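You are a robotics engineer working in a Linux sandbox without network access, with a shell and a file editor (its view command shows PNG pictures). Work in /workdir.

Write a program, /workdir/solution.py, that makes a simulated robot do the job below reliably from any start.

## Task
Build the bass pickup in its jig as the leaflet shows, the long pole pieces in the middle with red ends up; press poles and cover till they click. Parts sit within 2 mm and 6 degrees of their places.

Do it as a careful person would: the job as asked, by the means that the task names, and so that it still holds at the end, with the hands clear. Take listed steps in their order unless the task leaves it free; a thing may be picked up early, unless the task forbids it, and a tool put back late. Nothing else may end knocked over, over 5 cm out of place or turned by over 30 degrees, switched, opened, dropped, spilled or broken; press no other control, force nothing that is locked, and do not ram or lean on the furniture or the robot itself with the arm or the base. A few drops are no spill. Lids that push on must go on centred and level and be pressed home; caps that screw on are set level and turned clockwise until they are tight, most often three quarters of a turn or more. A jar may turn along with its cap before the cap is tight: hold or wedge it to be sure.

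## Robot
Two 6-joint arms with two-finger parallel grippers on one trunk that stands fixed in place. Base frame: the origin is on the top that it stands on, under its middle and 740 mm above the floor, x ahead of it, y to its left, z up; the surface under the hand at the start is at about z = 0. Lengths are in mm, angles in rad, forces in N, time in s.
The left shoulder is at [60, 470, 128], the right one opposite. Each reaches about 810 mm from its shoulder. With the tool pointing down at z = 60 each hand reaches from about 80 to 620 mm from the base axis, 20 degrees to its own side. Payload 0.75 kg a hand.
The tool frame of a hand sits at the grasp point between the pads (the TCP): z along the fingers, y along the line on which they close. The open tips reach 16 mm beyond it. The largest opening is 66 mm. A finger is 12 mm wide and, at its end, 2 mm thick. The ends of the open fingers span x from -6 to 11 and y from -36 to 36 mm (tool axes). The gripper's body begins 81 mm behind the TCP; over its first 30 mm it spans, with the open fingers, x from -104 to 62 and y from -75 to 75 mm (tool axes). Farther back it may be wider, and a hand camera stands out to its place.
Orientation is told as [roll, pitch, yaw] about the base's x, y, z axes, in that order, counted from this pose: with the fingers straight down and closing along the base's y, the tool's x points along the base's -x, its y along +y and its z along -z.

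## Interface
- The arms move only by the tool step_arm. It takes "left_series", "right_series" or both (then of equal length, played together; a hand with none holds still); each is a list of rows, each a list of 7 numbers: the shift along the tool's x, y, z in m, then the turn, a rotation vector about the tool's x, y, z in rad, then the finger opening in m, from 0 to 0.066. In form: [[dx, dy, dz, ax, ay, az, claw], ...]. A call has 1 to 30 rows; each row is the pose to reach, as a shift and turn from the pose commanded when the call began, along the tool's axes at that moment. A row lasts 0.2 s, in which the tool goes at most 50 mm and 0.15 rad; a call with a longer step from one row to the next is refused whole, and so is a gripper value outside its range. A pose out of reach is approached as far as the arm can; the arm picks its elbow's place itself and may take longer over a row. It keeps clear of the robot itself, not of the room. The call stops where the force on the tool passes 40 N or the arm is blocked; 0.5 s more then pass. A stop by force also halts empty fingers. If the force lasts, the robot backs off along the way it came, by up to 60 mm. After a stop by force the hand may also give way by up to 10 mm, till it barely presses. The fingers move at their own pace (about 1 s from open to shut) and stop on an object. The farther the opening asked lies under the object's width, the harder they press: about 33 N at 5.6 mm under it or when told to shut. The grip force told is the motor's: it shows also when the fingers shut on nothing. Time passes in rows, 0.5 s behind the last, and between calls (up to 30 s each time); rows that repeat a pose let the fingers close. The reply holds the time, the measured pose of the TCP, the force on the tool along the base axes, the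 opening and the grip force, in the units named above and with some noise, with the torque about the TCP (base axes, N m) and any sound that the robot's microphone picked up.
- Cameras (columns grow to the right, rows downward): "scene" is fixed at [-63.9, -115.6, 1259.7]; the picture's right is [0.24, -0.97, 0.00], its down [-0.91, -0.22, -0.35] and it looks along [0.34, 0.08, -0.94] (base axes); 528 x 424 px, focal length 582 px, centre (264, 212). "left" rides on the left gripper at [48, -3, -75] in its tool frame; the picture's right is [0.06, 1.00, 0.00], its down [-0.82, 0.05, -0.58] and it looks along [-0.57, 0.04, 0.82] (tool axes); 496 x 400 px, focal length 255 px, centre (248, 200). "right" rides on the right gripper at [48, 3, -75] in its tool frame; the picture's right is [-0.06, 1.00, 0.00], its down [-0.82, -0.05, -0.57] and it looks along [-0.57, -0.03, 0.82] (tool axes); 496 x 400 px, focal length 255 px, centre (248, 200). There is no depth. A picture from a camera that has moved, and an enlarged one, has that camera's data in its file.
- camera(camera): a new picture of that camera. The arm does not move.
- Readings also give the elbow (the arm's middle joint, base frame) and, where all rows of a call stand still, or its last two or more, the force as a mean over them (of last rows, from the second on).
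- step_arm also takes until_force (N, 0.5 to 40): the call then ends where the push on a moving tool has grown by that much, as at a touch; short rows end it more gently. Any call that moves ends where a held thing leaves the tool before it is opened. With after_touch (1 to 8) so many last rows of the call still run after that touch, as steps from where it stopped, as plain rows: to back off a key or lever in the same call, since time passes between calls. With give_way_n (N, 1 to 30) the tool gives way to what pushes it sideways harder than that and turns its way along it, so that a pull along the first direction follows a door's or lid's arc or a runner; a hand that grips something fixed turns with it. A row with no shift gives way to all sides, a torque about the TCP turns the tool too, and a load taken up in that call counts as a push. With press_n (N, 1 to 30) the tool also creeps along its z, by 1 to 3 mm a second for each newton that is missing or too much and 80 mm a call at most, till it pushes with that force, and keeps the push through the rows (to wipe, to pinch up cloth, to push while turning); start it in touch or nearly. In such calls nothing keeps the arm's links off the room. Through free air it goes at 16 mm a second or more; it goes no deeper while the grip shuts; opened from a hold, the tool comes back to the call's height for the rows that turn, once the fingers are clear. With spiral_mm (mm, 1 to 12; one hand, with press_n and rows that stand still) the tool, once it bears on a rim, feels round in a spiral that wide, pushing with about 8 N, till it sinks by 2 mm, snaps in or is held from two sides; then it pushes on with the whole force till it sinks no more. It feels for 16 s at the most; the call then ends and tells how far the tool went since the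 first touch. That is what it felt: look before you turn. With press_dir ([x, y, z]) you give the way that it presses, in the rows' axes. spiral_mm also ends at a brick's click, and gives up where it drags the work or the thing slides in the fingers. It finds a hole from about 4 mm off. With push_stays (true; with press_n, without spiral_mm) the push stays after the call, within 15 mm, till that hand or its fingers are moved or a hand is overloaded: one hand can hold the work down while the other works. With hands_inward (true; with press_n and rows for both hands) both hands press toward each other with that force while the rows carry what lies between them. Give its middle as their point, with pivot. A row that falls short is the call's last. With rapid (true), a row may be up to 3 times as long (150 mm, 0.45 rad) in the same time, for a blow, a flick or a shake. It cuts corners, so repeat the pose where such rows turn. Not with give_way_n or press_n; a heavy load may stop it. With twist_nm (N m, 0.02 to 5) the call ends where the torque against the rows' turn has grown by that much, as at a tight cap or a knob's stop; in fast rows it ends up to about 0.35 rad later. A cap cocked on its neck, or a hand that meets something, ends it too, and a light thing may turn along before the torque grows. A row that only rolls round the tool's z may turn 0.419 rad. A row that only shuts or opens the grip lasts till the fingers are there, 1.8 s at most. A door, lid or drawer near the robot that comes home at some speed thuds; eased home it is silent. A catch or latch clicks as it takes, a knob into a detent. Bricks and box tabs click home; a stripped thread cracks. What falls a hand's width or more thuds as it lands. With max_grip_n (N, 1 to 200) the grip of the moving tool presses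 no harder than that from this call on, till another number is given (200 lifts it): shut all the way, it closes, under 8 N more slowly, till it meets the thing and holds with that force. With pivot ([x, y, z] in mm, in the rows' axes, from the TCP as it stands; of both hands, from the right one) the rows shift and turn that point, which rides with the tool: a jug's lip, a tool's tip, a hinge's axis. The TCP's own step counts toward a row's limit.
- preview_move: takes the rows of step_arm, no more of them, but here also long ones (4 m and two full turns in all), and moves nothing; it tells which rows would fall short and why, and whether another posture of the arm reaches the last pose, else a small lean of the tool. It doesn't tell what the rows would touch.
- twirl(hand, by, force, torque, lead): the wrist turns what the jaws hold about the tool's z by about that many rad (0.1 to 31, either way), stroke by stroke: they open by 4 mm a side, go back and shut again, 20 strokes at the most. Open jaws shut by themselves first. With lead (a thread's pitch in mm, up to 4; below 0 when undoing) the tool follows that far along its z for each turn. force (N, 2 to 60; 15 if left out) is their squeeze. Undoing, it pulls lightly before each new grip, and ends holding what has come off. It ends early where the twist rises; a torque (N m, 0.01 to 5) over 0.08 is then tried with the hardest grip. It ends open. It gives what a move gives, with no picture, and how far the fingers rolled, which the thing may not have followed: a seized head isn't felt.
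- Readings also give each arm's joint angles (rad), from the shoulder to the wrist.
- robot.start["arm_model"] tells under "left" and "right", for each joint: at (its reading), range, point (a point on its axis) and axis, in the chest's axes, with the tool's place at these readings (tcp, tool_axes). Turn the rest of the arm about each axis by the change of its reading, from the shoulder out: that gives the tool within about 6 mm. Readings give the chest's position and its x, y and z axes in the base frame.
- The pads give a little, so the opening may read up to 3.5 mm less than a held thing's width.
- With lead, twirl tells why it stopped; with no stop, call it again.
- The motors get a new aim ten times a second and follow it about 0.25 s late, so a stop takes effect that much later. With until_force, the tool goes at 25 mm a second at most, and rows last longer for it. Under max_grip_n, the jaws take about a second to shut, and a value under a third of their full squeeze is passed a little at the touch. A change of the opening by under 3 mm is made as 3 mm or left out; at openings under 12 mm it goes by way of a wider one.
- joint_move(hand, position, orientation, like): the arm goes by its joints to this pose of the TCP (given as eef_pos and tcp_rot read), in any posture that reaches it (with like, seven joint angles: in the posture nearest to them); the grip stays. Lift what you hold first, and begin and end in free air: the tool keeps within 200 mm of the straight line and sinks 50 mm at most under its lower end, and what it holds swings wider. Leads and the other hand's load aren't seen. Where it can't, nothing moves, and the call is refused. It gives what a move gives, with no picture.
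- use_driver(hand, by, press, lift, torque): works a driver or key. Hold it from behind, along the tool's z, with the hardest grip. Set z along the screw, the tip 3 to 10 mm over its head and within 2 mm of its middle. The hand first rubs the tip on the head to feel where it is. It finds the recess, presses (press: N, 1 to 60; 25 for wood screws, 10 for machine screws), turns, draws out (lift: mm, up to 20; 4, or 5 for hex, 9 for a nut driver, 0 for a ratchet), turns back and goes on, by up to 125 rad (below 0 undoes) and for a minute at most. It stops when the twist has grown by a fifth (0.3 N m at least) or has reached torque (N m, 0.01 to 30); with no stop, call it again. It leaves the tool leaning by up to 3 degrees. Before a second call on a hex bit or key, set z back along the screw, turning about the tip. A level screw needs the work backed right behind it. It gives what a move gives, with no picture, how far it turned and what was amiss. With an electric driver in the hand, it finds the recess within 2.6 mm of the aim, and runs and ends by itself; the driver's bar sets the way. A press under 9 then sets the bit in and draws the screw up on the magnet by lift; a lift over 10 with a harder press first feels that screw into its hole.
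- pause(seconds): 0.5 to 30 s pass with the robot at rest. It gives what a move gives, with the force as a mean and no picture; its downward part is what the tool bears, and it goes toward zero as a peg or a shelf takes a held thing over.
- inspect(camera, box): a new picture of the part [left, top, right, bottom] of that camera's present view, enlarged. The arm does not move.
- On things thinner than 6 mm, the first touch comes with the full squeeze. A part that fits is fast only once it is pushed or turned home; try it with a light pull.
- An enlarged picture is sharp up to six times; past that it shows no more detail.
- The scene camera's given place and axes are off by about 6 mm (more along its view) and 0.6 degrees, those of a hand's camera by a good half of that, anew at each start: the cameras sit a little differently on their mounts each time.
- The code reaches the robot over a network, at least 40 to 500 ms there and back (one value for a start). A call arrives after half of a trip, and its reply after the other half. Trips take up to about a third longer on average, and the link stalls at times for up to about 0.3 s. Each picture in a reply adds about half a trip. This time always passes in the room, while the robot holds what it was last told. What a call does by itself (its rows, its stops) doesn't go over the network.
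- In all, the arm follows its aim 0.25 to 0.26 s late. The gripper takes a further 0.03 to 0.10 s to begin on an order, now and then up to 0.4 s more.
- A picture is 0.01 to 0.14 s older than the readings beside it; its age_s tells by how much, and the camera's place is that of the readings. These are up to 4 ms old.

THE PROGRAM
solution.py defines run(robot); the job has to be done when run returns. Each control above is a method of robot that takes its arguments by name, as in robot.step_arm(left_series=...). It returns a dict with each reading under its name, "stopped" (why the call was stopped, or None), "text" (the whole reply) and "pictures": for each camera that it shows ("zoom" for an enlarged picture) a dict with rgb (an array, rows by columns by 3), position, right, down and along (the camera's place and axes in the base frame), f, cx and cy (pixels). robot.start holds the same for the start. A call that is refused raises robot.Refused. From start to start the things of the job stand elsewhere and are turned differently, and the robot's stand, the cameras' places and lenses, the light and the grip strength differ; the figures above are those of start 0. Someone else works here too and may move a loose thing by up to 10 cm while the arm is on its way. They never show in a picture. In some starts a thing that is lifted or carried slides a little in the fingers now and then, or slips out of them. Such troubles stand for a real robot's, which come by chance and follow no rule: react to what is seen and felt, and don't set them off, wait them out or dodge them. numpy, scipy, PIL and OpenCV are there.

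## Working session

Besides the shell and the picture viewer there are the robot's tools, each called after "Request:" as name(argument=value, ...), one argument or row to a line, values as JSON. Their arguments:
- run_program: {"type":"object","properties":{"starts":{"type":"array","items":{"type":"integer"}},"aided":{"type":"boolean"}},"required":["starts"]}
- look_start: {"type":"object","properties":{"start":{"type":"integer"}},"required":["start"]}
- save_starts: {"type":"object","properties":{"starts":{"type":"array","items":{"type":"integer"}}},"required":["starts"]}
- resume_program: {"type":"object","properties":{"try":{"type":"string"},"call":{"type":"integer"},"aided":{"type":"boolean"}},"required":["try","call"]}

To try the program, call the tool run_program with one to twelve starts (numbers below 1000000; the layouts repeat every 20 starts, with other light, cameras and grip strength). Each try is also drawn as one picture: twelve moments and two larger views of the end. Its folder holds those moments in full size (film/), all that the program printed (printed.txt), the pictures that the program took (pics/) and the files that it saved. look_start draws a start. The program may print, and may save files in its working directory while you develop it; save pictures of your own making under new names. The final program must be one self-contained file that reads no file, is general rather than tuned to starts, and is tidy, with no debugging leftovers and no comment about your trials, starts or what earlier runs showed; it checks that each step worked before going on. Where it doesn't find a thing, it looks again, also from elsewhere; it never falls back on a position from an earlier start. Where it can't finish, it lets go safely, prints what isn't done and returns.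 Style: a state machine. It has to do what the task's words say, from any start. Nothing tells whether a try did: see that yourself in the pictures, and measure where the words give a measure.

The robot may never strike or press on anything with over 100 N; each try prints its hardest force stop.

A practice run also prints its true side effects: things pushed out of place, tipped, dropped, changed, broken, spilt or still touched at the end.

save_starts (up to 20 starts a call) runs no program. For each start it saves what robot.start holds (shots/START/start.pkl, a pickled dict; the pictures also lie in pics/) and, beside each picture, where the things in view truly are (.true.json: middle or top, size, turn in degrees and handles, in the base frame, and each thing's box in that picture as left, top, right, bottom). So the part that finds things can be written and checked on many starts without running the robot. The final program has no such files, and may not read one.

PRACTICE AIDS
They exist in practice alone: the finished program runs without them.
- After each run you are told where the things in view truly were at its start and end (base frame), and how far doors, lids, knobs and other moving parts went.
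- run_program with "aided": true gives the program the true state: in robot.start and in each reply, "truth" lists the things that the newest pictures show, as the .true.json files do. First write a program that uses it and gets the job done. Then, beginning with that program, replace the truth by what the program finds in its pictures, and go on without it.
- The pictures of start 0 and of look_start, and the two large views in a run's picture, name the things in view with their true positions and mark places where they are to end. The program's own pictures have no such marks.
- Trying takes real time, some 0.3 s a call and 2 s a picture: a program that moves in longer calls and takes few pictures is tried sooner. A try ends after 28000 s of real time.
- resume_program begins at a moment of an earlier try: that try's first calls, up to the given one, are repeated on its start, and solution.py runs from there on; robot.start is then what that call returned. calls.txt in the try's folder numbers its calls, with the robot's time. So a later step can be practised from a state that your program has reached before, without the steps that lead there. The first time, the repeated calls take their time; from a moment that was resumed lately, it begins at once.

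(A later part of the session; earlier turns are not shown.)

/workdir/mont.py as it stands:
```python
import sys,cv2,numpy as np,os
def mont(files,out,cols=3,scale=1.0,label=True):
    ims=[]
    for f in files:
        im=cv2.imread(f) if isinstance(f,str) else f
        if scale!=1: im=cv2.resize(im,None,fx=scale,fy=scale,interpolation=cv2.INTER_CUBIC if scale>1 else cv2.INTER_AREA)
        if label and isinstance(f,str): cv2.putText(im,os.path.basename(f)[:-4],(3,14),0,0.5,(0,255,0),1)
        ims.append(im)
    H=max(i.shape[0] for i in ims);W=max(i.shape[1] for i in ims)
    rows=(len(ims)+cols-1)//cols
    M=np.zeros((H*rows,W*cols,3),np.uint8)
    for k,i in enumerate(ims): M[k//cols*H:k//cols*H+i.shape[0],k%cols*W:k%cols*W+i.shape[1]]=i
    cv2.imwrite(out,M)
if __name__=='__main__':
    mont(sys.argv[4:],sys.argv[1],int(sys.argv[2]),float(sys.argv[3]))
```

```bash
cd /workdir && ls && wc -l src/* && cat src/a_math.py src/b_vision.py
```

```text
an1.py
an2.py
an3.py
an4.py
an5.py
an6.py
an7.py
base.py
exp.py
kin.py
lib.py
mont.py
pics
plot.py
runs
shots
solution.py
src
start0
tmp
vis0.py
   93 src/a_math.py
  225 src/b_vision.py
  104 src/c_parts.py
   35 src/d_hand.py
  457 total
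"""Builds the bass pickup in its jig: long poles, short poles, coils, cover.

The arms' readings are off by millimetres and degrees, so every step is aimed
with the hand cameras: known edges (baseplate, mat grid, parts, fingertips) are
fitted to enlarged pictures.  Lengths are in mm, in the robot's base frame.
"""
import cv2
import numpy as np
from scipy.spatial.transform import Rotation

UP = np.array([0.0, 0.0, 1.0])
DOWN_POSE = np.diag([-1.0, 1.0, -1.0])

# The kit.  Heights are over the table; the plate's frame has y along its length.
MAT_Z, JIG_Z, FLOOR_Z, PLATE_Z = 12.0, 26.0, 28.0, 32.5
GRID = 20.0
HOLE_R, POLE_R = 4.97, 4.75
ROWS, PITCHES = (-12.5, 12.5), (-28.5, -9.5, 9.5, 28.5)
HOLES = [(x, y) for x in ROWS for y in PITCHES]
POLE_LENGTH = {"long": 26.0, "short": 22.0}

# Colour directions in which an edge is sought.
LIGHT = np.array([0.33, 0.34, 0.33])
YELLOW = np.array([0.5, 0.5, -1.0])
RED = np.array([1.0, -0.7, -0.3])

# Outline of a fingertip in the tool's axes, y counted from its inner face.
FINGER = np.array([[10.0, 7.69, 3.0], [7.35, 1.59, 16.67], [7.55, -0.03, 16.05],
                   [-2.35, -0.1, 15.95], [-9.69, 1.94, -4.0]])
TIP = np.array([2.6, 0.0, 16.0])


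def turn(vector):
    return Rotation.from_rotvec(np.array(vector, float)).as_matrix()


def turn_of(matrix):
    return Rotation.from_matrix(matrix).as_rotvec()


def orthonormal(matrix):
    u, _, v = np.linalg.svd(np.array(matrix, float))
    return u @ v


def unit(vector):
    vector = np.asarray(vector, float)
    return vector / np.maximum(np.linalg.norm(vector, axis=-1, keepdims=True), 1e-12)


def wrap(angle, period=2 * np.pi):
    return (angle + period / 2) % period - period / 2


def heading(vector):
    return float(np.arctan2(vector[1], vector[0]))


def tool_axes(yaw, lean=0.0):
    """Fingers down, the camera looking toward yaw, the tips leaning that way too."""
    return turn(yaw * UP) @ turn([0, -lean, 0]) @ DOWN_POSE


class Pose:
    """A rigid placement: axes R and origin p."""

    def __init__(self, R=None, p=(0, 0, 0)):
        self.R = np.eye(3) if R is None else np.array(R, float)
        self.p = np.array(p, float)

    def __call__(self, points):
        return np.asarray(points, float) @ self.R.T + self.p

    def __matmul__(self, other):
        return Pose(self.R @ other.R, self(other.p))

    def inverse(self):
        return Pose(self.R.T, -self.R.T @ self.p)

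    def shifted(self, shift):
        return Pose(self.R, self.p + shift)

    @property
    def yaw(self):
        return heading(self.R[:, 0])

    @property
    def tilt(self):
        return float(np.arccos(np.clip(self.R[2, 2], -1, 1)))


def level(yaw, p):
    return Pose(turn(yaw * UP), p)
class View:
    """A picture with the best known pose of its camera."""

    def __init__(self, picture, pose=None):
        self.rgb = np.asarray(picture["rgb"])[..., :3].astype(np.float32)
        self.soft = cv2.GaussianBlur(self.rgb, (0, 0), 1.0)
        self.f = float(picture["f"])
        self.centre = np.array([picture["cx"], picture["cy"]], float) - 0.5
        self.size = np.array(self.rgb.shape[1::-1])
        self.pose = pose or given_pose(picture)
        self.hidden = np.zeros(self.rgb.shape[:2], np.uint8)

    def project(self, points):
        x = (np.asarray(points, float) - self.pose.p) @ self.pose.R
        return self.f * x[..., :2] / np.maximum(x[..., 2:], 1.0) + self.centre

    def rays(self, pixels):
        pixels = np.asarray(pixels, float)
        x = np.concatenate([(pixels - self.centre) / self.f, np.ones_like(pixels[..., :1])], -1)
        return unit(x @ self.pose.R.T)

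    def on_plane(self, pixels, z):
        rays = self.rays(pixels)
        return self.pose.p + rays * (z - self.pose.p[2]) / np.minimum(rays[..., 2:], -1e-3)

    def scale(self, point):
        """Pixels to the mm at that point."""
        return self.f / max(float((point - self.pose.p) @ self.pose.R[:, 2]), 1.0)

    def sample(self, image, pixels, how=cv2.INTER_LINEAR):
        flat = np.clip(np.asarray(pixels, np.float32).reshape(-1, 2), -1e4, 1e4)
        count, width = len(flat), 512
        flat = np.vstack([flat, np.zeros((-count % width or width, 2), np.float32)])
        out = cv2.remap(image, flat.reshape(-1, width, 2), None, how,
                        borderMode=cv2.BORDER_REPLICATE)
        out = out.reshape(len(flat), -1)[:count]
        return out.reshape(np.shape(pixels)[:-1] + image.shape[2:])

    def sees(self, pixels, margin=3):
        inside = np.all((pixels > margin) & (pixels < self.size - 1 - margin), -1)
        return inside & (self.sample(self.hidden, pixels, cv2.INTER_NEAREST) == 0)

    def hide(self, points, grow=3):
        """Marks the outline of a convex thing as hiding what lies behind it."""
        hull = cv2.convexHull(np.clip(self.project(points), -5e3, 5e3).astype(np.int32))
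        cv2.fillConvexPoly(self.hidden, hull, 1)
        if grow:
            cv2.polylines(self.hidden, [hull], True, 1, 2 * int(grow))

    def from_above(self, centre, half, res):
        """The level plane through centre as a map; also where it is seen, and its places."""
        x = centre[0] + np.arange(-half[0], half[0], 1 / res)
        y = centre[1] + np.arange(-half[1], half[1], 1 / res)
        places = np.stack(np.broadcast_arrays(x[None], y[:, None], centre[2]), -1)
        pixels = self.project(places)
        blur = 0.4 * self.scale(np.asarray(centre, float)) / res
        image = cv2.GaussianBlur(self.rgb, (0, 0), float(np.clip(blur, 0.5, 4)))
        return self.sample(image, pixels), self.sees(pixels, 1), places


def given_pose(picture):
    axes = np.array([picture["right"], picture["down"], picture["along"]], float).T
    return Pose(orthonormal(axes), picture["position"])


def tint(rgb, direction):
    """How far the colour lies that way, whatever the brightness."""
    return np.log(rgb + 10.0) @ direction


def blueness(rgb):
    return np.log(rgb[..., 2] + 10.0) - np.log(rgb[..., 0] + 10.0)


# An edge is an array of samples: place, direction along it, direction across it.

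def line(a, b, across, step=2.0):
    a, b = np.array(a, float), np.array(b, float)
    n = max(2, int(np.linalg.norm(b - a) / step))
    places = a + (b - a) * ((np.arange(n) + 0.5) / n)[:, None]
    return np.hstack([places, np.tile(unit(b - a), (n, 1)), np.tile(across, (n, 1))])


def circle(centre, radius, n=24):
    a = np.arange(n) * 2 * np.pi / n
    out = np.stack([np.cos(a), np.sin(a), 0 * a], 1)
    return np.hstack([np.array(centre, float) + radius * out, np.cross(UP, out), out])


def rectangle(a, b, z, corner=1.5, step=2.0):
    sides = [line([s * a, corner - b, z], [s * a, b - corner, z], [s, 0, 0], step) for s in (1, -1)]
    ends = [line([corner - a, s * b, z], [a - corner, s * b, z], [0, s, 0], step) for s in (1, -1)]
    return np.vstack(sides + ends)


def facing(edge, eye):
    """Cosine between each sample's outward direction and the level way to the eye."""
    return np.sum(unit((eye - edge[:, :3]) * [1, 1, 0]) * edge[:, 6:], 1)


def placed(edge, pose):
    return np.hstack([pose(edge[:, :3]), edge[:, 3:6] @ pose.R.T, edge[:, 6:] @ pose.R.T])


def profiles(view, edge, reach):
    """Colours across each sample of an edge, reach pixels to either side."""
    pixels = view.project(edge[:, :3])
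    along = unit(view.project(edge[:, :3] + 0.1 * edge[:, 3:6]) - pixels)
    across = np.stack([-along[:, 1], along[:, 0]], 1)
    outward = view.project(edge[:, :3] + 0.1 * edge[:, 6:]) - pixels
    across *= np.where(np.sum(across * outward, 1) < 0, -1, 1)[:, None]
    row = pixels[:, None] + np.arange(-reach, reach + 1.0)[None, :, None] * across[:, None]
    colours = sum(view.sample(view.soft, row + k * along[:, None]) for k in (-2, 0, 2)) / 3
    return pixels, across, colours


def find_edge(view, edge, colour, reach):
    """Seeks each sample's edge nearby; gives its pixel, normal and strength (0: none).

    colour is the way the colour changes outward, "any" or "grid" (a light line on blue).
    """
    pixels, across, colours = profiles(view, edge, reach + 4)
    light = colours @ LIGHT
    if isinstance(colour, str) and colour == "grid":
        score = light[:, 3:-3] - np.maximum(light[:, :-6], light[:, 6:])
        score = score * (blueness(colours).min(1) > 0.1)[:, None]
    else:
        change = (colours[:, 4:-2] - colours[:, 2:-4]) / 2
        score = np.linalg.norm(change, axis=2) / 1.7 if isinstance(colour, str) else change @ colour
    steps = np.arange(-reach - 1, reach + 2.0)
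    relative = score / (light[:, 3:-3] + 25)
    peak = (score[:, 1:-1] >= score[:, :-2]) & (score[:, 1:-1] >= score[:, 2:])
    near = 1 - 0.5 * (steps[1:-1] / (reach + 1)) ** 2
    k = np.argmax(relative[:, 1:-1] * peak * near, 1) + 1
    i = np.arange(len(k))
    a, b, c = score[i, k - 1], score[i, k], score[i, k + 1]
    offset = steps[k] + np.clip(0.5 * (a - c) / np.minimum(a - 2 * b + c, -1e-6), -0.5, 0.5)
    found = pixels + offset[:, None] * across
    good = peak[i, k - 1] & (relative[i, k] > 0.012) & (b > 0.9) & view.sees(found)
    return found, across, np.where(good, relative[i, k], 0.0)


def fit(views, model, pose, loose, reach, pivot=None):
    """Moves a model's pose till its edges lie on those of the views.

    model(eye) lists (edge, colour) in its own frame as seen from eye.  loose is the
    doubt in the pose: three turns and three shifts, in the model's axes, about pivot.
    reach is how far edges are sought at first, in mm.  Gives the pose and, for each
    edge, how many of its samples were met and how many were in sight.
    """
    pivot = np.zeros(3) if pivot is None else np.asarray(pivot, float)
    prior = np.diag(1 / np.asarray(loose, float) ** 2)
    start, x = pose, np.zeros(6)
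    models = [model(pose.inverse()(view.pose.p)) for view in views]
    scales = [view.scale(pose(pivot)) for view in views]
    rounds = 2 + max(0, int(np.ceil(np.log(max(reach * max(scales), 2) / 2) / np.log(1.6))))
    for k in range(rounds):
        marks = []
        for view, edges, scale in zip(views, models, scales):
            pixels = int(max(2, round(reach * scale / 1.6 ** k)))
            for number, (edge, colour) in enumerate(edges):
                edge = edge[view.sees(view.project(pose(edge[:, :3])))]
                if len(edge):
                    found = find_edge(view, placed(edge, pose), colour, pixels)
                    marks.append((view, number, edge[:, :3], *found, pixels))
        for _ in range(4):
            H, g = prior.copy(), -prior @ x
            for view, _, points, found, across, strength, pixels in marks:
                miss = np.sum((found - view.project(pose(points))) * across, 1)
                cam = (pose(points) - view.pose.p) @ view.pose.R
                depth = np.maximum(cam[:, 2:], 1.0)
                slope = np.hstack([across, -np.sum(across * cam[:, :2], 1)[:, None] / depth])
                slope = view.f / depth * slope @ view.pose.R.T @ start.R
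                J = np.hstack([np.cross((points - pivot) @ turn(x[:3]).T, slope), slope])
                spread = max(0.5, pixels / 4)
                w = np.minimum(strength / 0.04, 1) / (1 + (miss / spread) ** 2) / (2 * spread) ** 2
                H += J.T @ (J * w[:, None])
                g += J.T @ (w * miss)
            x += np.linalg.solve(H, g)
            pose = start @ Pose(turn(x[:3]), pivot + x[3:] - turn(x[:3]) @ pivot)
    tally = np.zeros((len(models[0]), 2), int)
    for view, number, points, found, across, strength, _ in marks:
        miss = np.sum((found - view.project(pose(points))) * across, 1)
        tally[number] += [np.sum((strength > 0) & (np.abs(miss) < 1.2)), len(points)]
    return pose, tally


def share(tally):
    met, sought = np.reshape(tally, (-1, 2)).sum(0)
    return met / max(sought, 1)


def match(image, seen, paint, half, res, count=1, step=6):
    """Best matches of a painted pattern in a map: (score, row, column, yaw) each."""
    image = np.where(seen, image, np.median(image[seen])).astype(np.float32)
    n = int(np.hypot(*half) * res) + 1
    image = cv2.copyMakeBorder(image, n, n, n, n, cv2.BORDER_REPLICATE)
    y, x = np.mgrid[-n:n + 1, -n:n + 1] / res
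    best, yaws = np.full(seen.shape, -1.0), np.zeros(seen.shape)
    for yaw in np.radians(np.arange(0, 180, step)):
        u, v = x * np.cos(yaw) + y * np.sin(yaw), y * np.cos(yaw) - x * np.sin(yaw)
        inside = ((np.abs(u) < half[0]) & (np.abs(v) < half[1])).astype(np.float32)
        pattern = cv2.GaussianBlur(paint(u, v).astype(np.float32), (0, 0), 1.2 * res)
        pattern = (pattern - pattern[inside > 0].mean()) * inside
        total, squares, product = (cv2.matchTemplate(a, b, cv2.TM_CCORR) for a, b in (
            (image, inside), (image * image, inside), (image, pattern)))
        spread = np.maximum(squares - total ** 2 / inside.sum(), 0) + 0.03 ** 2 * inside.sum()
        score = product / np.sqrt(spread * np.sum(pattern ** 2))
        yaws[score > best] = yaw
        best = np.maximum(best, score)
    best[~seen] = -1
    found = []
    for _ in range(count):
        row, column = np.unravel_index(np.argmax(best), best.shape)
        found.append((float(best[row, column]), row, column, yaws[row, column]))
        cv2.circle(best, (int(column), int(row)), int(min(half) * res * 1.2), -1, -1)
    return found


def spots(u, v, places, radius):
    return np.any([np.hypot(u - x, v - y) < radius for x, y in places], 0)


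def box(u, v, a, b):
    return (np.abs(u) < a) & (np.abs(v) < b)
```

```bash
cd /workdir && cat src/c_parts.py src/d_hand.py lib.py an7.py base.py exp.py
```

```text
def finger_edges(gap):
    outer, corner, near, far, root = FINGER
    edges = []
    for s in (1, -1):
        side = lambda point: (point + [0, gap / 2, 0]) * [1, s, 1]
        edges += [line(side(outer), side(corner + 0.08 * (outer - corner)), UP, 0.7),
                  line(side(near + 0.08 * (far - near)), side(far + 0.08 * (near - far)),
                       [0, -s, 0], 0.7),
                  line(side(far + 0.08 * (root - far)), side(root), [0, -s, 0], 1.0)]
    return np.vstack(edges)


def finger_bodies(gap):
    """Points whose hull covers each finger as its own camera sees it."""
    outer, corner, near, far, root = FINGER
    points = np.vstack([FINGER, corner + 3 * (outer - corner), far + 3.2 * (root - far),
                        [[14, 60, -24], [-20, 60, -45], [14, 38, -6]]])
    return [(points + [0, gap / 2, 0]) * [1, s, 1] for s in (1, -1)]


def camera_shift(view, gap):
    """How far the hand camera sits from its given place; the view is in tool axes."""
    edge = finger_edges(gap)
    light = np.log(view.soft @ LIGHT + 10).astype(np.float32)
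    steps = np.meshgrid(np.arange(-12, 12.1, 0.6), np.arange(-12, 12.1, 0.6), np.arange(-14, 14.1, 1.4))
    shifts = np.stack(steps, -1).reshape(-1, 1, 3) @ view.pose.R.T
    outer, inner = (view.sample(light, view.project(edge[::4, :3] + s * edge[::4, 6:] + shifts))
                    for s in (0.7, -0.7))
    shift = shifts[np.argmax(np.clip(outer - inner, -0.3, 0.3).mean(1)), 0]
    pose, tally = fit([view], lambda eye: [(edge, LIGHT)], Pose(p=shift),
                      [1e-4] * 3 + [5] * 3, 1.0, TIP)
    return -pose.p, share(tally)


def paint_plate(u, v):
    brass = (box(u, v, 28, 48) & ~box(u, v, 25, 45)) | (box(u, v, 12, 58) & ~box(u, v, 25, 45))
    return 1.0 * (brass | spots(u, v, HOLES, 4.6)) - 0.8 * ~box(u, v, 44, 74)


def plate_edges(eye, empty=HOLES):
    top, foot = rectangle(24.92, 44.9, PLATE_Z), rectangle(24.92, 44.9, FLOOR_Z)
    near = facing(top, eye) > 0
    sides = np.vstack([top[~near], foot[near]])
    rims = [np.zeros((0, 9))]
    for x, y in empty:
        rim, floor = circle([x, y, PLATE_Z], HOLE_R), circle([x, y, FLOOR_Z], HOLE_R)
        rims += [rim[facing(rim, eye) > 0.35], floor[facing(floor, eye) < -0.6]]
    return [(sides, YELLOW), (np.vstack(rims), -YELLOW)]


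def grid_edges(phase, around, half=130.0):
    """The mat's lines near a point of the plate's frame."""
    edges = []
    for axis in (0, 1):
        first = np.ceil((around[axis] - half - phase[axis]) / GRID) * GRID + phase[axis]
        for at in np.arange(first, around[axis] + half, GRID):
            ends = np.full((2, 3), MAT_Z)
            ends[:, axis], ends[:, 1 - axis] = at, around[1 - axis] + np.array([-half, half])
            edge = line(*ends, np.eye(3)[axis], 4.0)
            edges.append(edge[np.abs(wrap(edge[:, 1 - axis] - phase[1 - axis], GRID)) > 2])
    return np.vstack(edges)


def on_mat(view, edge, pose):
    """The samples of an edge that show in blue surroundings."""
    pixels = view.project(pose(edge[:, :3]))
    blue = cv2.erode((blueness(view.soft) > 0.12).astype(np.uint8), np.ones((7, 7), np.uint8))
    return edge[view.sees(pixels) & (view.sample(blue, pixels, cv2.INTER_NEAREST) > 0)]


def grid_phase(view, board, around, half=70.0):
    """Where the mat's lines lie in the board's axes as this view tells, and how clearly."""
    steps = np.arange(-half, half, 0.5)
    points = np.stack(np.broadcast_arrays(around[0] + steps[None], around[1] + steps[:, None], MAT_Z), -1)
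    pixels = view.project(board(points))
    colours = view.sample(view.soft, pixels)
    blue = ((blueness(colours) > 0.12) & view.sees(pixels)).astype(np.uint8)
    blue = cv2.erode(blue, np.ones((13, 13), np.uint8))
    light = np.log(colours @ LIGHT + 10).astype(np.float32)
    ridges = np.clip(light - cv2.medianBlur(light, 5) + cv2.medianBlur(light, 5)
                     - cv2.blur(light, (11, 11)), 0, 0.1) * blue
    phase, clear = [], []
    for axis in (0, 1):
        folded = ridges.sum(axis).reshape(-1, int(2 * GRID)).sum(0)
        folded = folded / (blue.sum(axis).reshape(-1, int(2 * GRID)).sum(0) + 50)
        folded = sum(np.roll(folded, k) for k in range(-2, 3))
        phase.append((around[axis] - half + 0.5 * np.argmax(folded)) % GRID)
        clear.append(folded.max() / (np.median(folded) + 1e-3))
    return np.array(phase), min(clear)


def find_plate(view, around, half=(200, 260)):
    """The empty baseplate's pose near a place, or None."""
    res = 0.7
    image, seen, places = view.from_above([around[0], around[1], PLATE_Z - 2], half, res)
    if seen.sum() < 5000:
        return None
    for score, row, column, yaw in match(tint(image, YELLOW), seen, paint_plate, (50, 80), res, 2):
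        if score > 0.4:
            pose = level(wrap(yaw, np.pi), places[row, column] * [1, 1, 0])
            pose, tally = fit([view], plate_edges, pose, [0.07] * 3 + [8, 8, 15], 4.0, [0, 0, PLATE_Z])
            if share(tally[1]) > 0.55 and tally[1, 0] > 60:
                return pose
    return None
class Chain:
    """An arm's kinematics, from the model that the robot gives."""

    def __init__(self, start, side):
        model = start["arm_model"][side]
        chest = Pose(orthonormal(np.array(start["chest axes"]).T), start["chest position"])
        self.used = [i for i, axis in enumerate(model["axis"]) if np.linalg.norm(axis) > 0.5]
        self.home = np.array(model["at"])[self.used]
        self.range = np.array(model["range"])[self.used]
        self.points = chest(np.array(model["point"])[self.used])
        self.axes = unit(np.array(model["axis"])[self.used]) @ chest.R.T
        self.tool = chest @ Pose(orthonormal(np.array(model["tool_axes"]).T), model["tcp"])

    def forward(self, q):
        pose, axes, points = Pose(), [], []
        turns = Rotation.from_rotvec(self.axes * (q - self.home)[:, None]).as_matrix()
        for axis, point, R in zip(self.axes, self.points, turns):
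            axes.append(pose.R @ axis)
            points.append(pose(point))
            pose = pose @ Pose(R, point - R @ point)
        pose = pose @ self.tool
        return pose, np.vstack([np.cross(axes, pose.p - np.array(points)).T, np.transpose(axes)])

    def inverse(self, goal, q):
        """Joint angles for a pose, sought from q on, and whether they meet it."""
        q, weights = np.array(q, float), np.array([1, 1, 1, 200, 200, 200.0])
        for _ in range(60):
            pose, J = self.forward(q)
            miss = np.r_[goal.p - pose.p, turn_of(goal.R @ pose.R.T)] * weights
            if np.linalg.norm(miss) < 1e-3:
                return q, True
            J = J * weights[:, None]
            step = np.linalg.solve(J.T @ J + 4 * np.eye(6), J.T @ miss)
            q += step * min(1, 0.35 / np.abs(step).max())
        return q, False
import glob,pickle
for _f in sorted(glob.glob('/workdir/src/[a-y]_*.py')): exec(compile(open(_f).read(),_f,'exec'))
np.set_printoptions(precision=2,suppress=True,linewidth=170)
from lib import *
import time
for s in (0,1):
    st=pickle.load(open(f'shots/{s}/start.pkl','rb')); log=pickle.load(open(f'runs/007_start{s}/log.pkl','rb'))
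    board=level(0,[345,-50,0])
    for side in('right','left'):
        K=Chain(st,side); mount=K.tool.inverse()@given_pose(st['pictures'][side])
        f=[b for a,b in zip(log,log[1:]) if a[0]=='finger' and b[1]==side][0]
        t=time.time(); sh,q=camera_shift(View(f[2],mount),f[7]); print(side,mount.p,sh,q,round(time.time()-t,2)); true_mount=mount.shifted(sh); off=np.zeros(6); first=True
        for a,b in zip(log,log[1:]):
            if a[0] not in('wander','load') or b[1]!=side: continue
            t=time.time()
            rd=given_pose(b[2])@mount.inverse(); q,_=K.inverse(rd,b[6][K.used]); tool=K.forward(q+off)[0]
            v=View(b[2],tool@true_mount)
            for B in finger_bodies(b[7]): v.hide(tool(B))
            P=board
            if first: P=find_plate(v,board.p); first=False
            around=P.inverse()(v.on_plane([248,110],12)); G=on_mat(v,grid_edges((14,14),around),P)
            P,tal=fit([v],lambda e:plate_edges(e)+[(G,'grid')],P,[.03]*3+[4]*3,3.0,around)
            tr=board@P.inverse()@tool; off=K.inverse(tr,q+off)[0]-q
            print(rd.p.round(),'dp',tr.p-rd.p,'dR',np.degrees(turn_of(tr.R@rd.R.T)),'pred',(tr.p-tool.p).round(1),'dq',np.degrees(off),round(share(tal),2))
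import numpy as np, pickle, time
from scipy.spatial.transform import Rotation as Rot
DOWN = np.diag([-1.0, 1.0, -1.0])
def rv(v): return Rot.from_rotvec(v).as_matrix()
def logr(R): return Rot.from_matrix(R).as_rotvec()
def rpy(a): return Rot.from_euler('xyz', a).as_matrix() @ DOWN
def tool(yaw, tilt=0.0): return rv([0,0,yaw]) @ rv([0,-tilt,0]) @ DOWN
class Arm:
    def __init__(s, robot, side, log):
        s.robot, s.side, s.log = robot, side, log
        s.read(robot.start); s.pc, s.Rc = s.p.copy(), DOWN.copy(); s.claw = 0.066
    def read(s, r):
        s.r = r
        s.p = np.array(r[s.side+'_eef_pos'], float); s.R = rpy(r[s.side+'_tcp_rot'])
        s.q = np.array(r[s.side+'_joint angles']); s.f = np.array(r[s.side+'_ft_force']); s.gap = r[s.side+'_finger_gap']
    def rows(s, poses, claw=None, **kw):
        if claw is not None: s.claw = claw
        rows = [list(s.Rc.T@(p-s.pc)/1000)+list(logr(s.Rc.T@R))+[s.claw] for p,R in poses]
        rows = [[float(x) for x in r] for r in rows]
        r = s.robot.step_arm(**{s.side+'_series': rows}, **kw)
        s.pc, s.Rc = np.array(poses[-1][0], float), poses[-1][1].copy()
        s.read(r); s.log.append(('move', s.side, s.pc.copy(), s.Rc.copy(), {k:v for k,v in r.items() if k!='pictures'}))
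        return r
    def go(s, p, R=None, step=30, hold=1, claw=None, **kw):
        p = np.array(p, float); R = s.Rc if R is None else R
        w = logr(R@s.Rc.T); n = int(max(1, np.ceil(np.linalg.norm(p-s.pc)/step), np.ceil(np.linalg.norm(w)/0.14)))
        P = [(s.pc+(p-s.pc)*k/n, rv(w*k/n)@s.Rc) for k in range(1, n+1)] + [(p, R)]*hold
        for i in range(0, len(P), 30): r = s.rows(P[i:i+30], claw, **kw)
        return r
    def show(s, t=''):
        print(t, 'cmd', s.pc.round(1), 'err', (s.p-s.pc).round(1), 'rot', np.degrees(logr(s.R@s.Rc.T)).round(2), 'q', s.q, 'f', s.f, 'gap', s.gap, s.r['stopped'])
    def pic(s, box=None, cam=None):
        cam = cam or s.side
        r = s.robot.camera(camera=cam) if box is None else s.robot.inspect(camera=cam, box=[int(b) for b in box])
        p = r['pictures'][cam if box is None else 'zoom']
        s.log.append(('pic', cam, p, r.get('truth'), s.p.copy(), s.R.copy(), s.q.copy(), s.gap)); return p
def run(robot):
    log=[]; L=Arm(robot,'left',log); R=Arm(robot,'right',log); K=Kin(robot.start,'left')
    d=np.radians
    def fingers(A):
        for g in (0.066,0.04,0.02,0.0):
            A.go(A.pc,claw=g,hold=5); log.append(('finger',)); A.pic(box=[124,100,372,300])
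            if g<0.03: log.append(('finger',)); A.pic(box=[182,125,306,225])
        A.go(A.pc,claw=0.066,hold=5)
    def wander(A,lst):
        for p,y,t in lst:
            A.go([p[0],p[1],max(p[2],130)],tool(d(y),d(t))); A.go(p,hold=2); log.append(('wander',)); A.pic()
    L.go([300,300,230])
    R.go([330,-230,130],tool(d(0),d(-10))); R.go([330,-230,80]); fingers(R)
    wander(R,[([345,-60,180],60,0),([345,-50,100],0,0),([345,-50,100],60,0),([345,-50,100],90,0),([345,-50,100],150,0),([345,-50,100],90,20),([300,-150,100],0,0),([300,-150,100],90,0),([420,-150,100],40,0),([420,-250,100],100,0),([260,-250,100],40,0),([440,0,100],60,15)])
    R.go([300,-300,230],tool(0))
    L.go([275,100,130],tool(d(-80),d(0))); L.go([275,100,80]); fingers(L)
    wander(L,[([345,60,180],-80,0),([345,-50,100],-80,22),([345,-50,100],-60,30),([345,20,100],-80,22),([380,123,100],-80,22),([380,123,100],-80,0),([425,165,100],-30,0),([425,81,100],-120,10),([270,50,100],-80,22)])
    # press test on the mat
    L.go([270,-60,100],tool(d(-80),d(22)),claw=0.0); L.go([270,-60,60],hold=5)
    log.append(('press',))
    for k in range(30):
        L.go(L.pc+[0,0,-2],hold=1)
        if L.p[2]-L.pc[2]>14: break
    L.show('touch')
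    c0=K.ik(L.pc,L.Rc,L.q[K.use]); _,_,J=K.fk(L.q[K.use]); Kp=np.array([43,265,227,10,37,10])*1000.
    for F in list(range(2,26,2))+list(range(20,-1,-4)):
        c=c0+J[:3].T@[0,0,-F]/Kp; p,Rr,_=K.fk(c); r=L.rows([(p,Rr)]*3)
        print(F,L.p,L.q,r['left_mean force'],r['left_wrist_torque'],r['stopped'])
        if r['stopped']: break
        if F in(2,12,24): log.append(('load',F)); L.pic()
    pickle.dump(log,open('log.pkl','wb'))
```

```bash
cd /workdir && ls start0/pics shots/0 shots/0/pics runs && python3 mont.py tmp/m.png 3 1.2 start0/pics/000_scene.png start0/pics/000_left.png start0/pics/000_right.png && python3 -c "
import json
t=json.load(open('shots/0/pics/000_scene.true.json'))
print(json.dumps(t)[:2500])"
```

```text
runs:
002_start1
003_start0
004_start0
005_start0
006_start0
007_start0
007_start1

shots/0:
pics
start.pkl

shots/0/pics:
000_left.json
000_left.png
000_left.true.json
000_right.json
000_right.png
000_right.true.json
000_scene.json
000_scene.png
000_scene.true.json

start0/pics:
000_left.json
000_left.png
000_right.json
000_right.png
000_scene.json
000_scene.png
{"time_s": 0.0, "things": [{"name": "pickup coil", "centre": [393.0, -140.0, 18.0], "size": [85.0, 24.0, 12.0], "yaw": -3.0, "tilt": 0, "foot_top_z": [12.0, 24.0], "box": [308, 220, 324, 247]}, {"name": "pickup coil", "centre": [486.0, -223.0, 18.0], "size": [85.0, 24.0, 12.0], "yaw": -98.0, "tilt": 0, "foot_top_z": [12.0, 24.0], "box": [342, 188, 380, 210]}, {"name": "short pole piece", "centre": [380.0, 165.0, 23.0], "size": [10.0, 10.0, 22.0], "yaw": -90.0, "tilt": 0, "foot_top_z": [12.0, 34.0]}, {"name": "long pole piece", "centre": [425.0, 165.0, 25.0], "size": [10.0, 10.0, 26.0], "yaw": -90.0, "tilt": 0, "foot_top_z": [12.0, 38.0]}, {"name": "long pole piece", "centre": [335.0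, 165.0, 25.0], "size": [10.0, 10.0, 26.0], "yaw": -90.0, "tilt": 0, "foot_top_z": [12.0, 38.0]}, {"name": "short pole piece", "centre": [380.0, 81.0, 23.0], "size": [10.0, 10.0, 22.0], "yaw": -90.0, "tilt": 0, "foot_top_z": [12.0, 34.0]}, {"name": "short pole piece", "centre": [425.0, 81.0, 23.0], "size": [10.0, 10.0, 22.0], "yaw": -90.0, "tilt": 0, "foot_top_z": [12.0, 34.0]}, {"name": "long pole piece", "centre": [380.0, 123.0, 25.0], "size": [10.0, 10.0, 26.0], "yaw": -90.0, "tilt": 0, "foot_top_z": [12.0, 38.0]}, {"name": "long pole piece", "centre": [425.0, 123.0, 25.0], "size": [10.0, 10.0, 26.0], "yaw": -90.0, "tilt": 0, "foot_top_z": [12.0, 38.0]}, {"name": "short pole piece", "centre": [335.0, 123.0, 23.0], "size": [10.0, 10.0, 22.0], "yaw": -90.0, "tilt": 0, "foot_top_z": [12.0, 34.0]}, {"name": "pickup cover", "centre": [211.0, -132.0, 18.0], "size": [96.0, 56.0, 19.0], "yaw": -89.0, "tilt": 17, "foot_top_z": [0.0, 35.0], "box": [271, 288, 321, 324]}, {"name": "pickup baseplate", "centre": [345.0, -50.0, 29.0], "size": [116.0, 56.0, 7.0], "yaw": -90.0, "tilt": 0, "foot_top_z": [26.0, 33.0], "box": [247, 221, 300, 254]}, {"name": "pickup project board", "centre": [365.0, -50.0, 16.0], "size": [520.0, 280.0, 32.0], "yaw": -90.0, "tilt": 0, "foot_top_z": [0.0, 32.0], "box": [146, 153, 399, 320]}, {"name": "pickup leaflet", "centre": [636.0, -56.0, 133.0], "size": [420.0, 193.0, 265.0], "yaw": -88.0, "tilt": 0, "foot_top_z": [0.0, 265.0], "box": [210, 27, 419, 182]}, {"name": "tour t-shirt", "centre": [364.0, 436.0, 35.0], "corners": [[461.0, 433.0, 31.0], [347.0, 559.0, 5.0], [249.0, 466.0, 3.0], [415.0, 350.0, 59.0]], "top_z": 103.0, "own_corners": [[388.0, 376.0, 1.0], [341.0, 427.0, 1.0], [375.0, 542.0, 1.0], [403.0, 460.0, 1.0]], "lies_open": 0.17, "neck": [386.0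, 4
```

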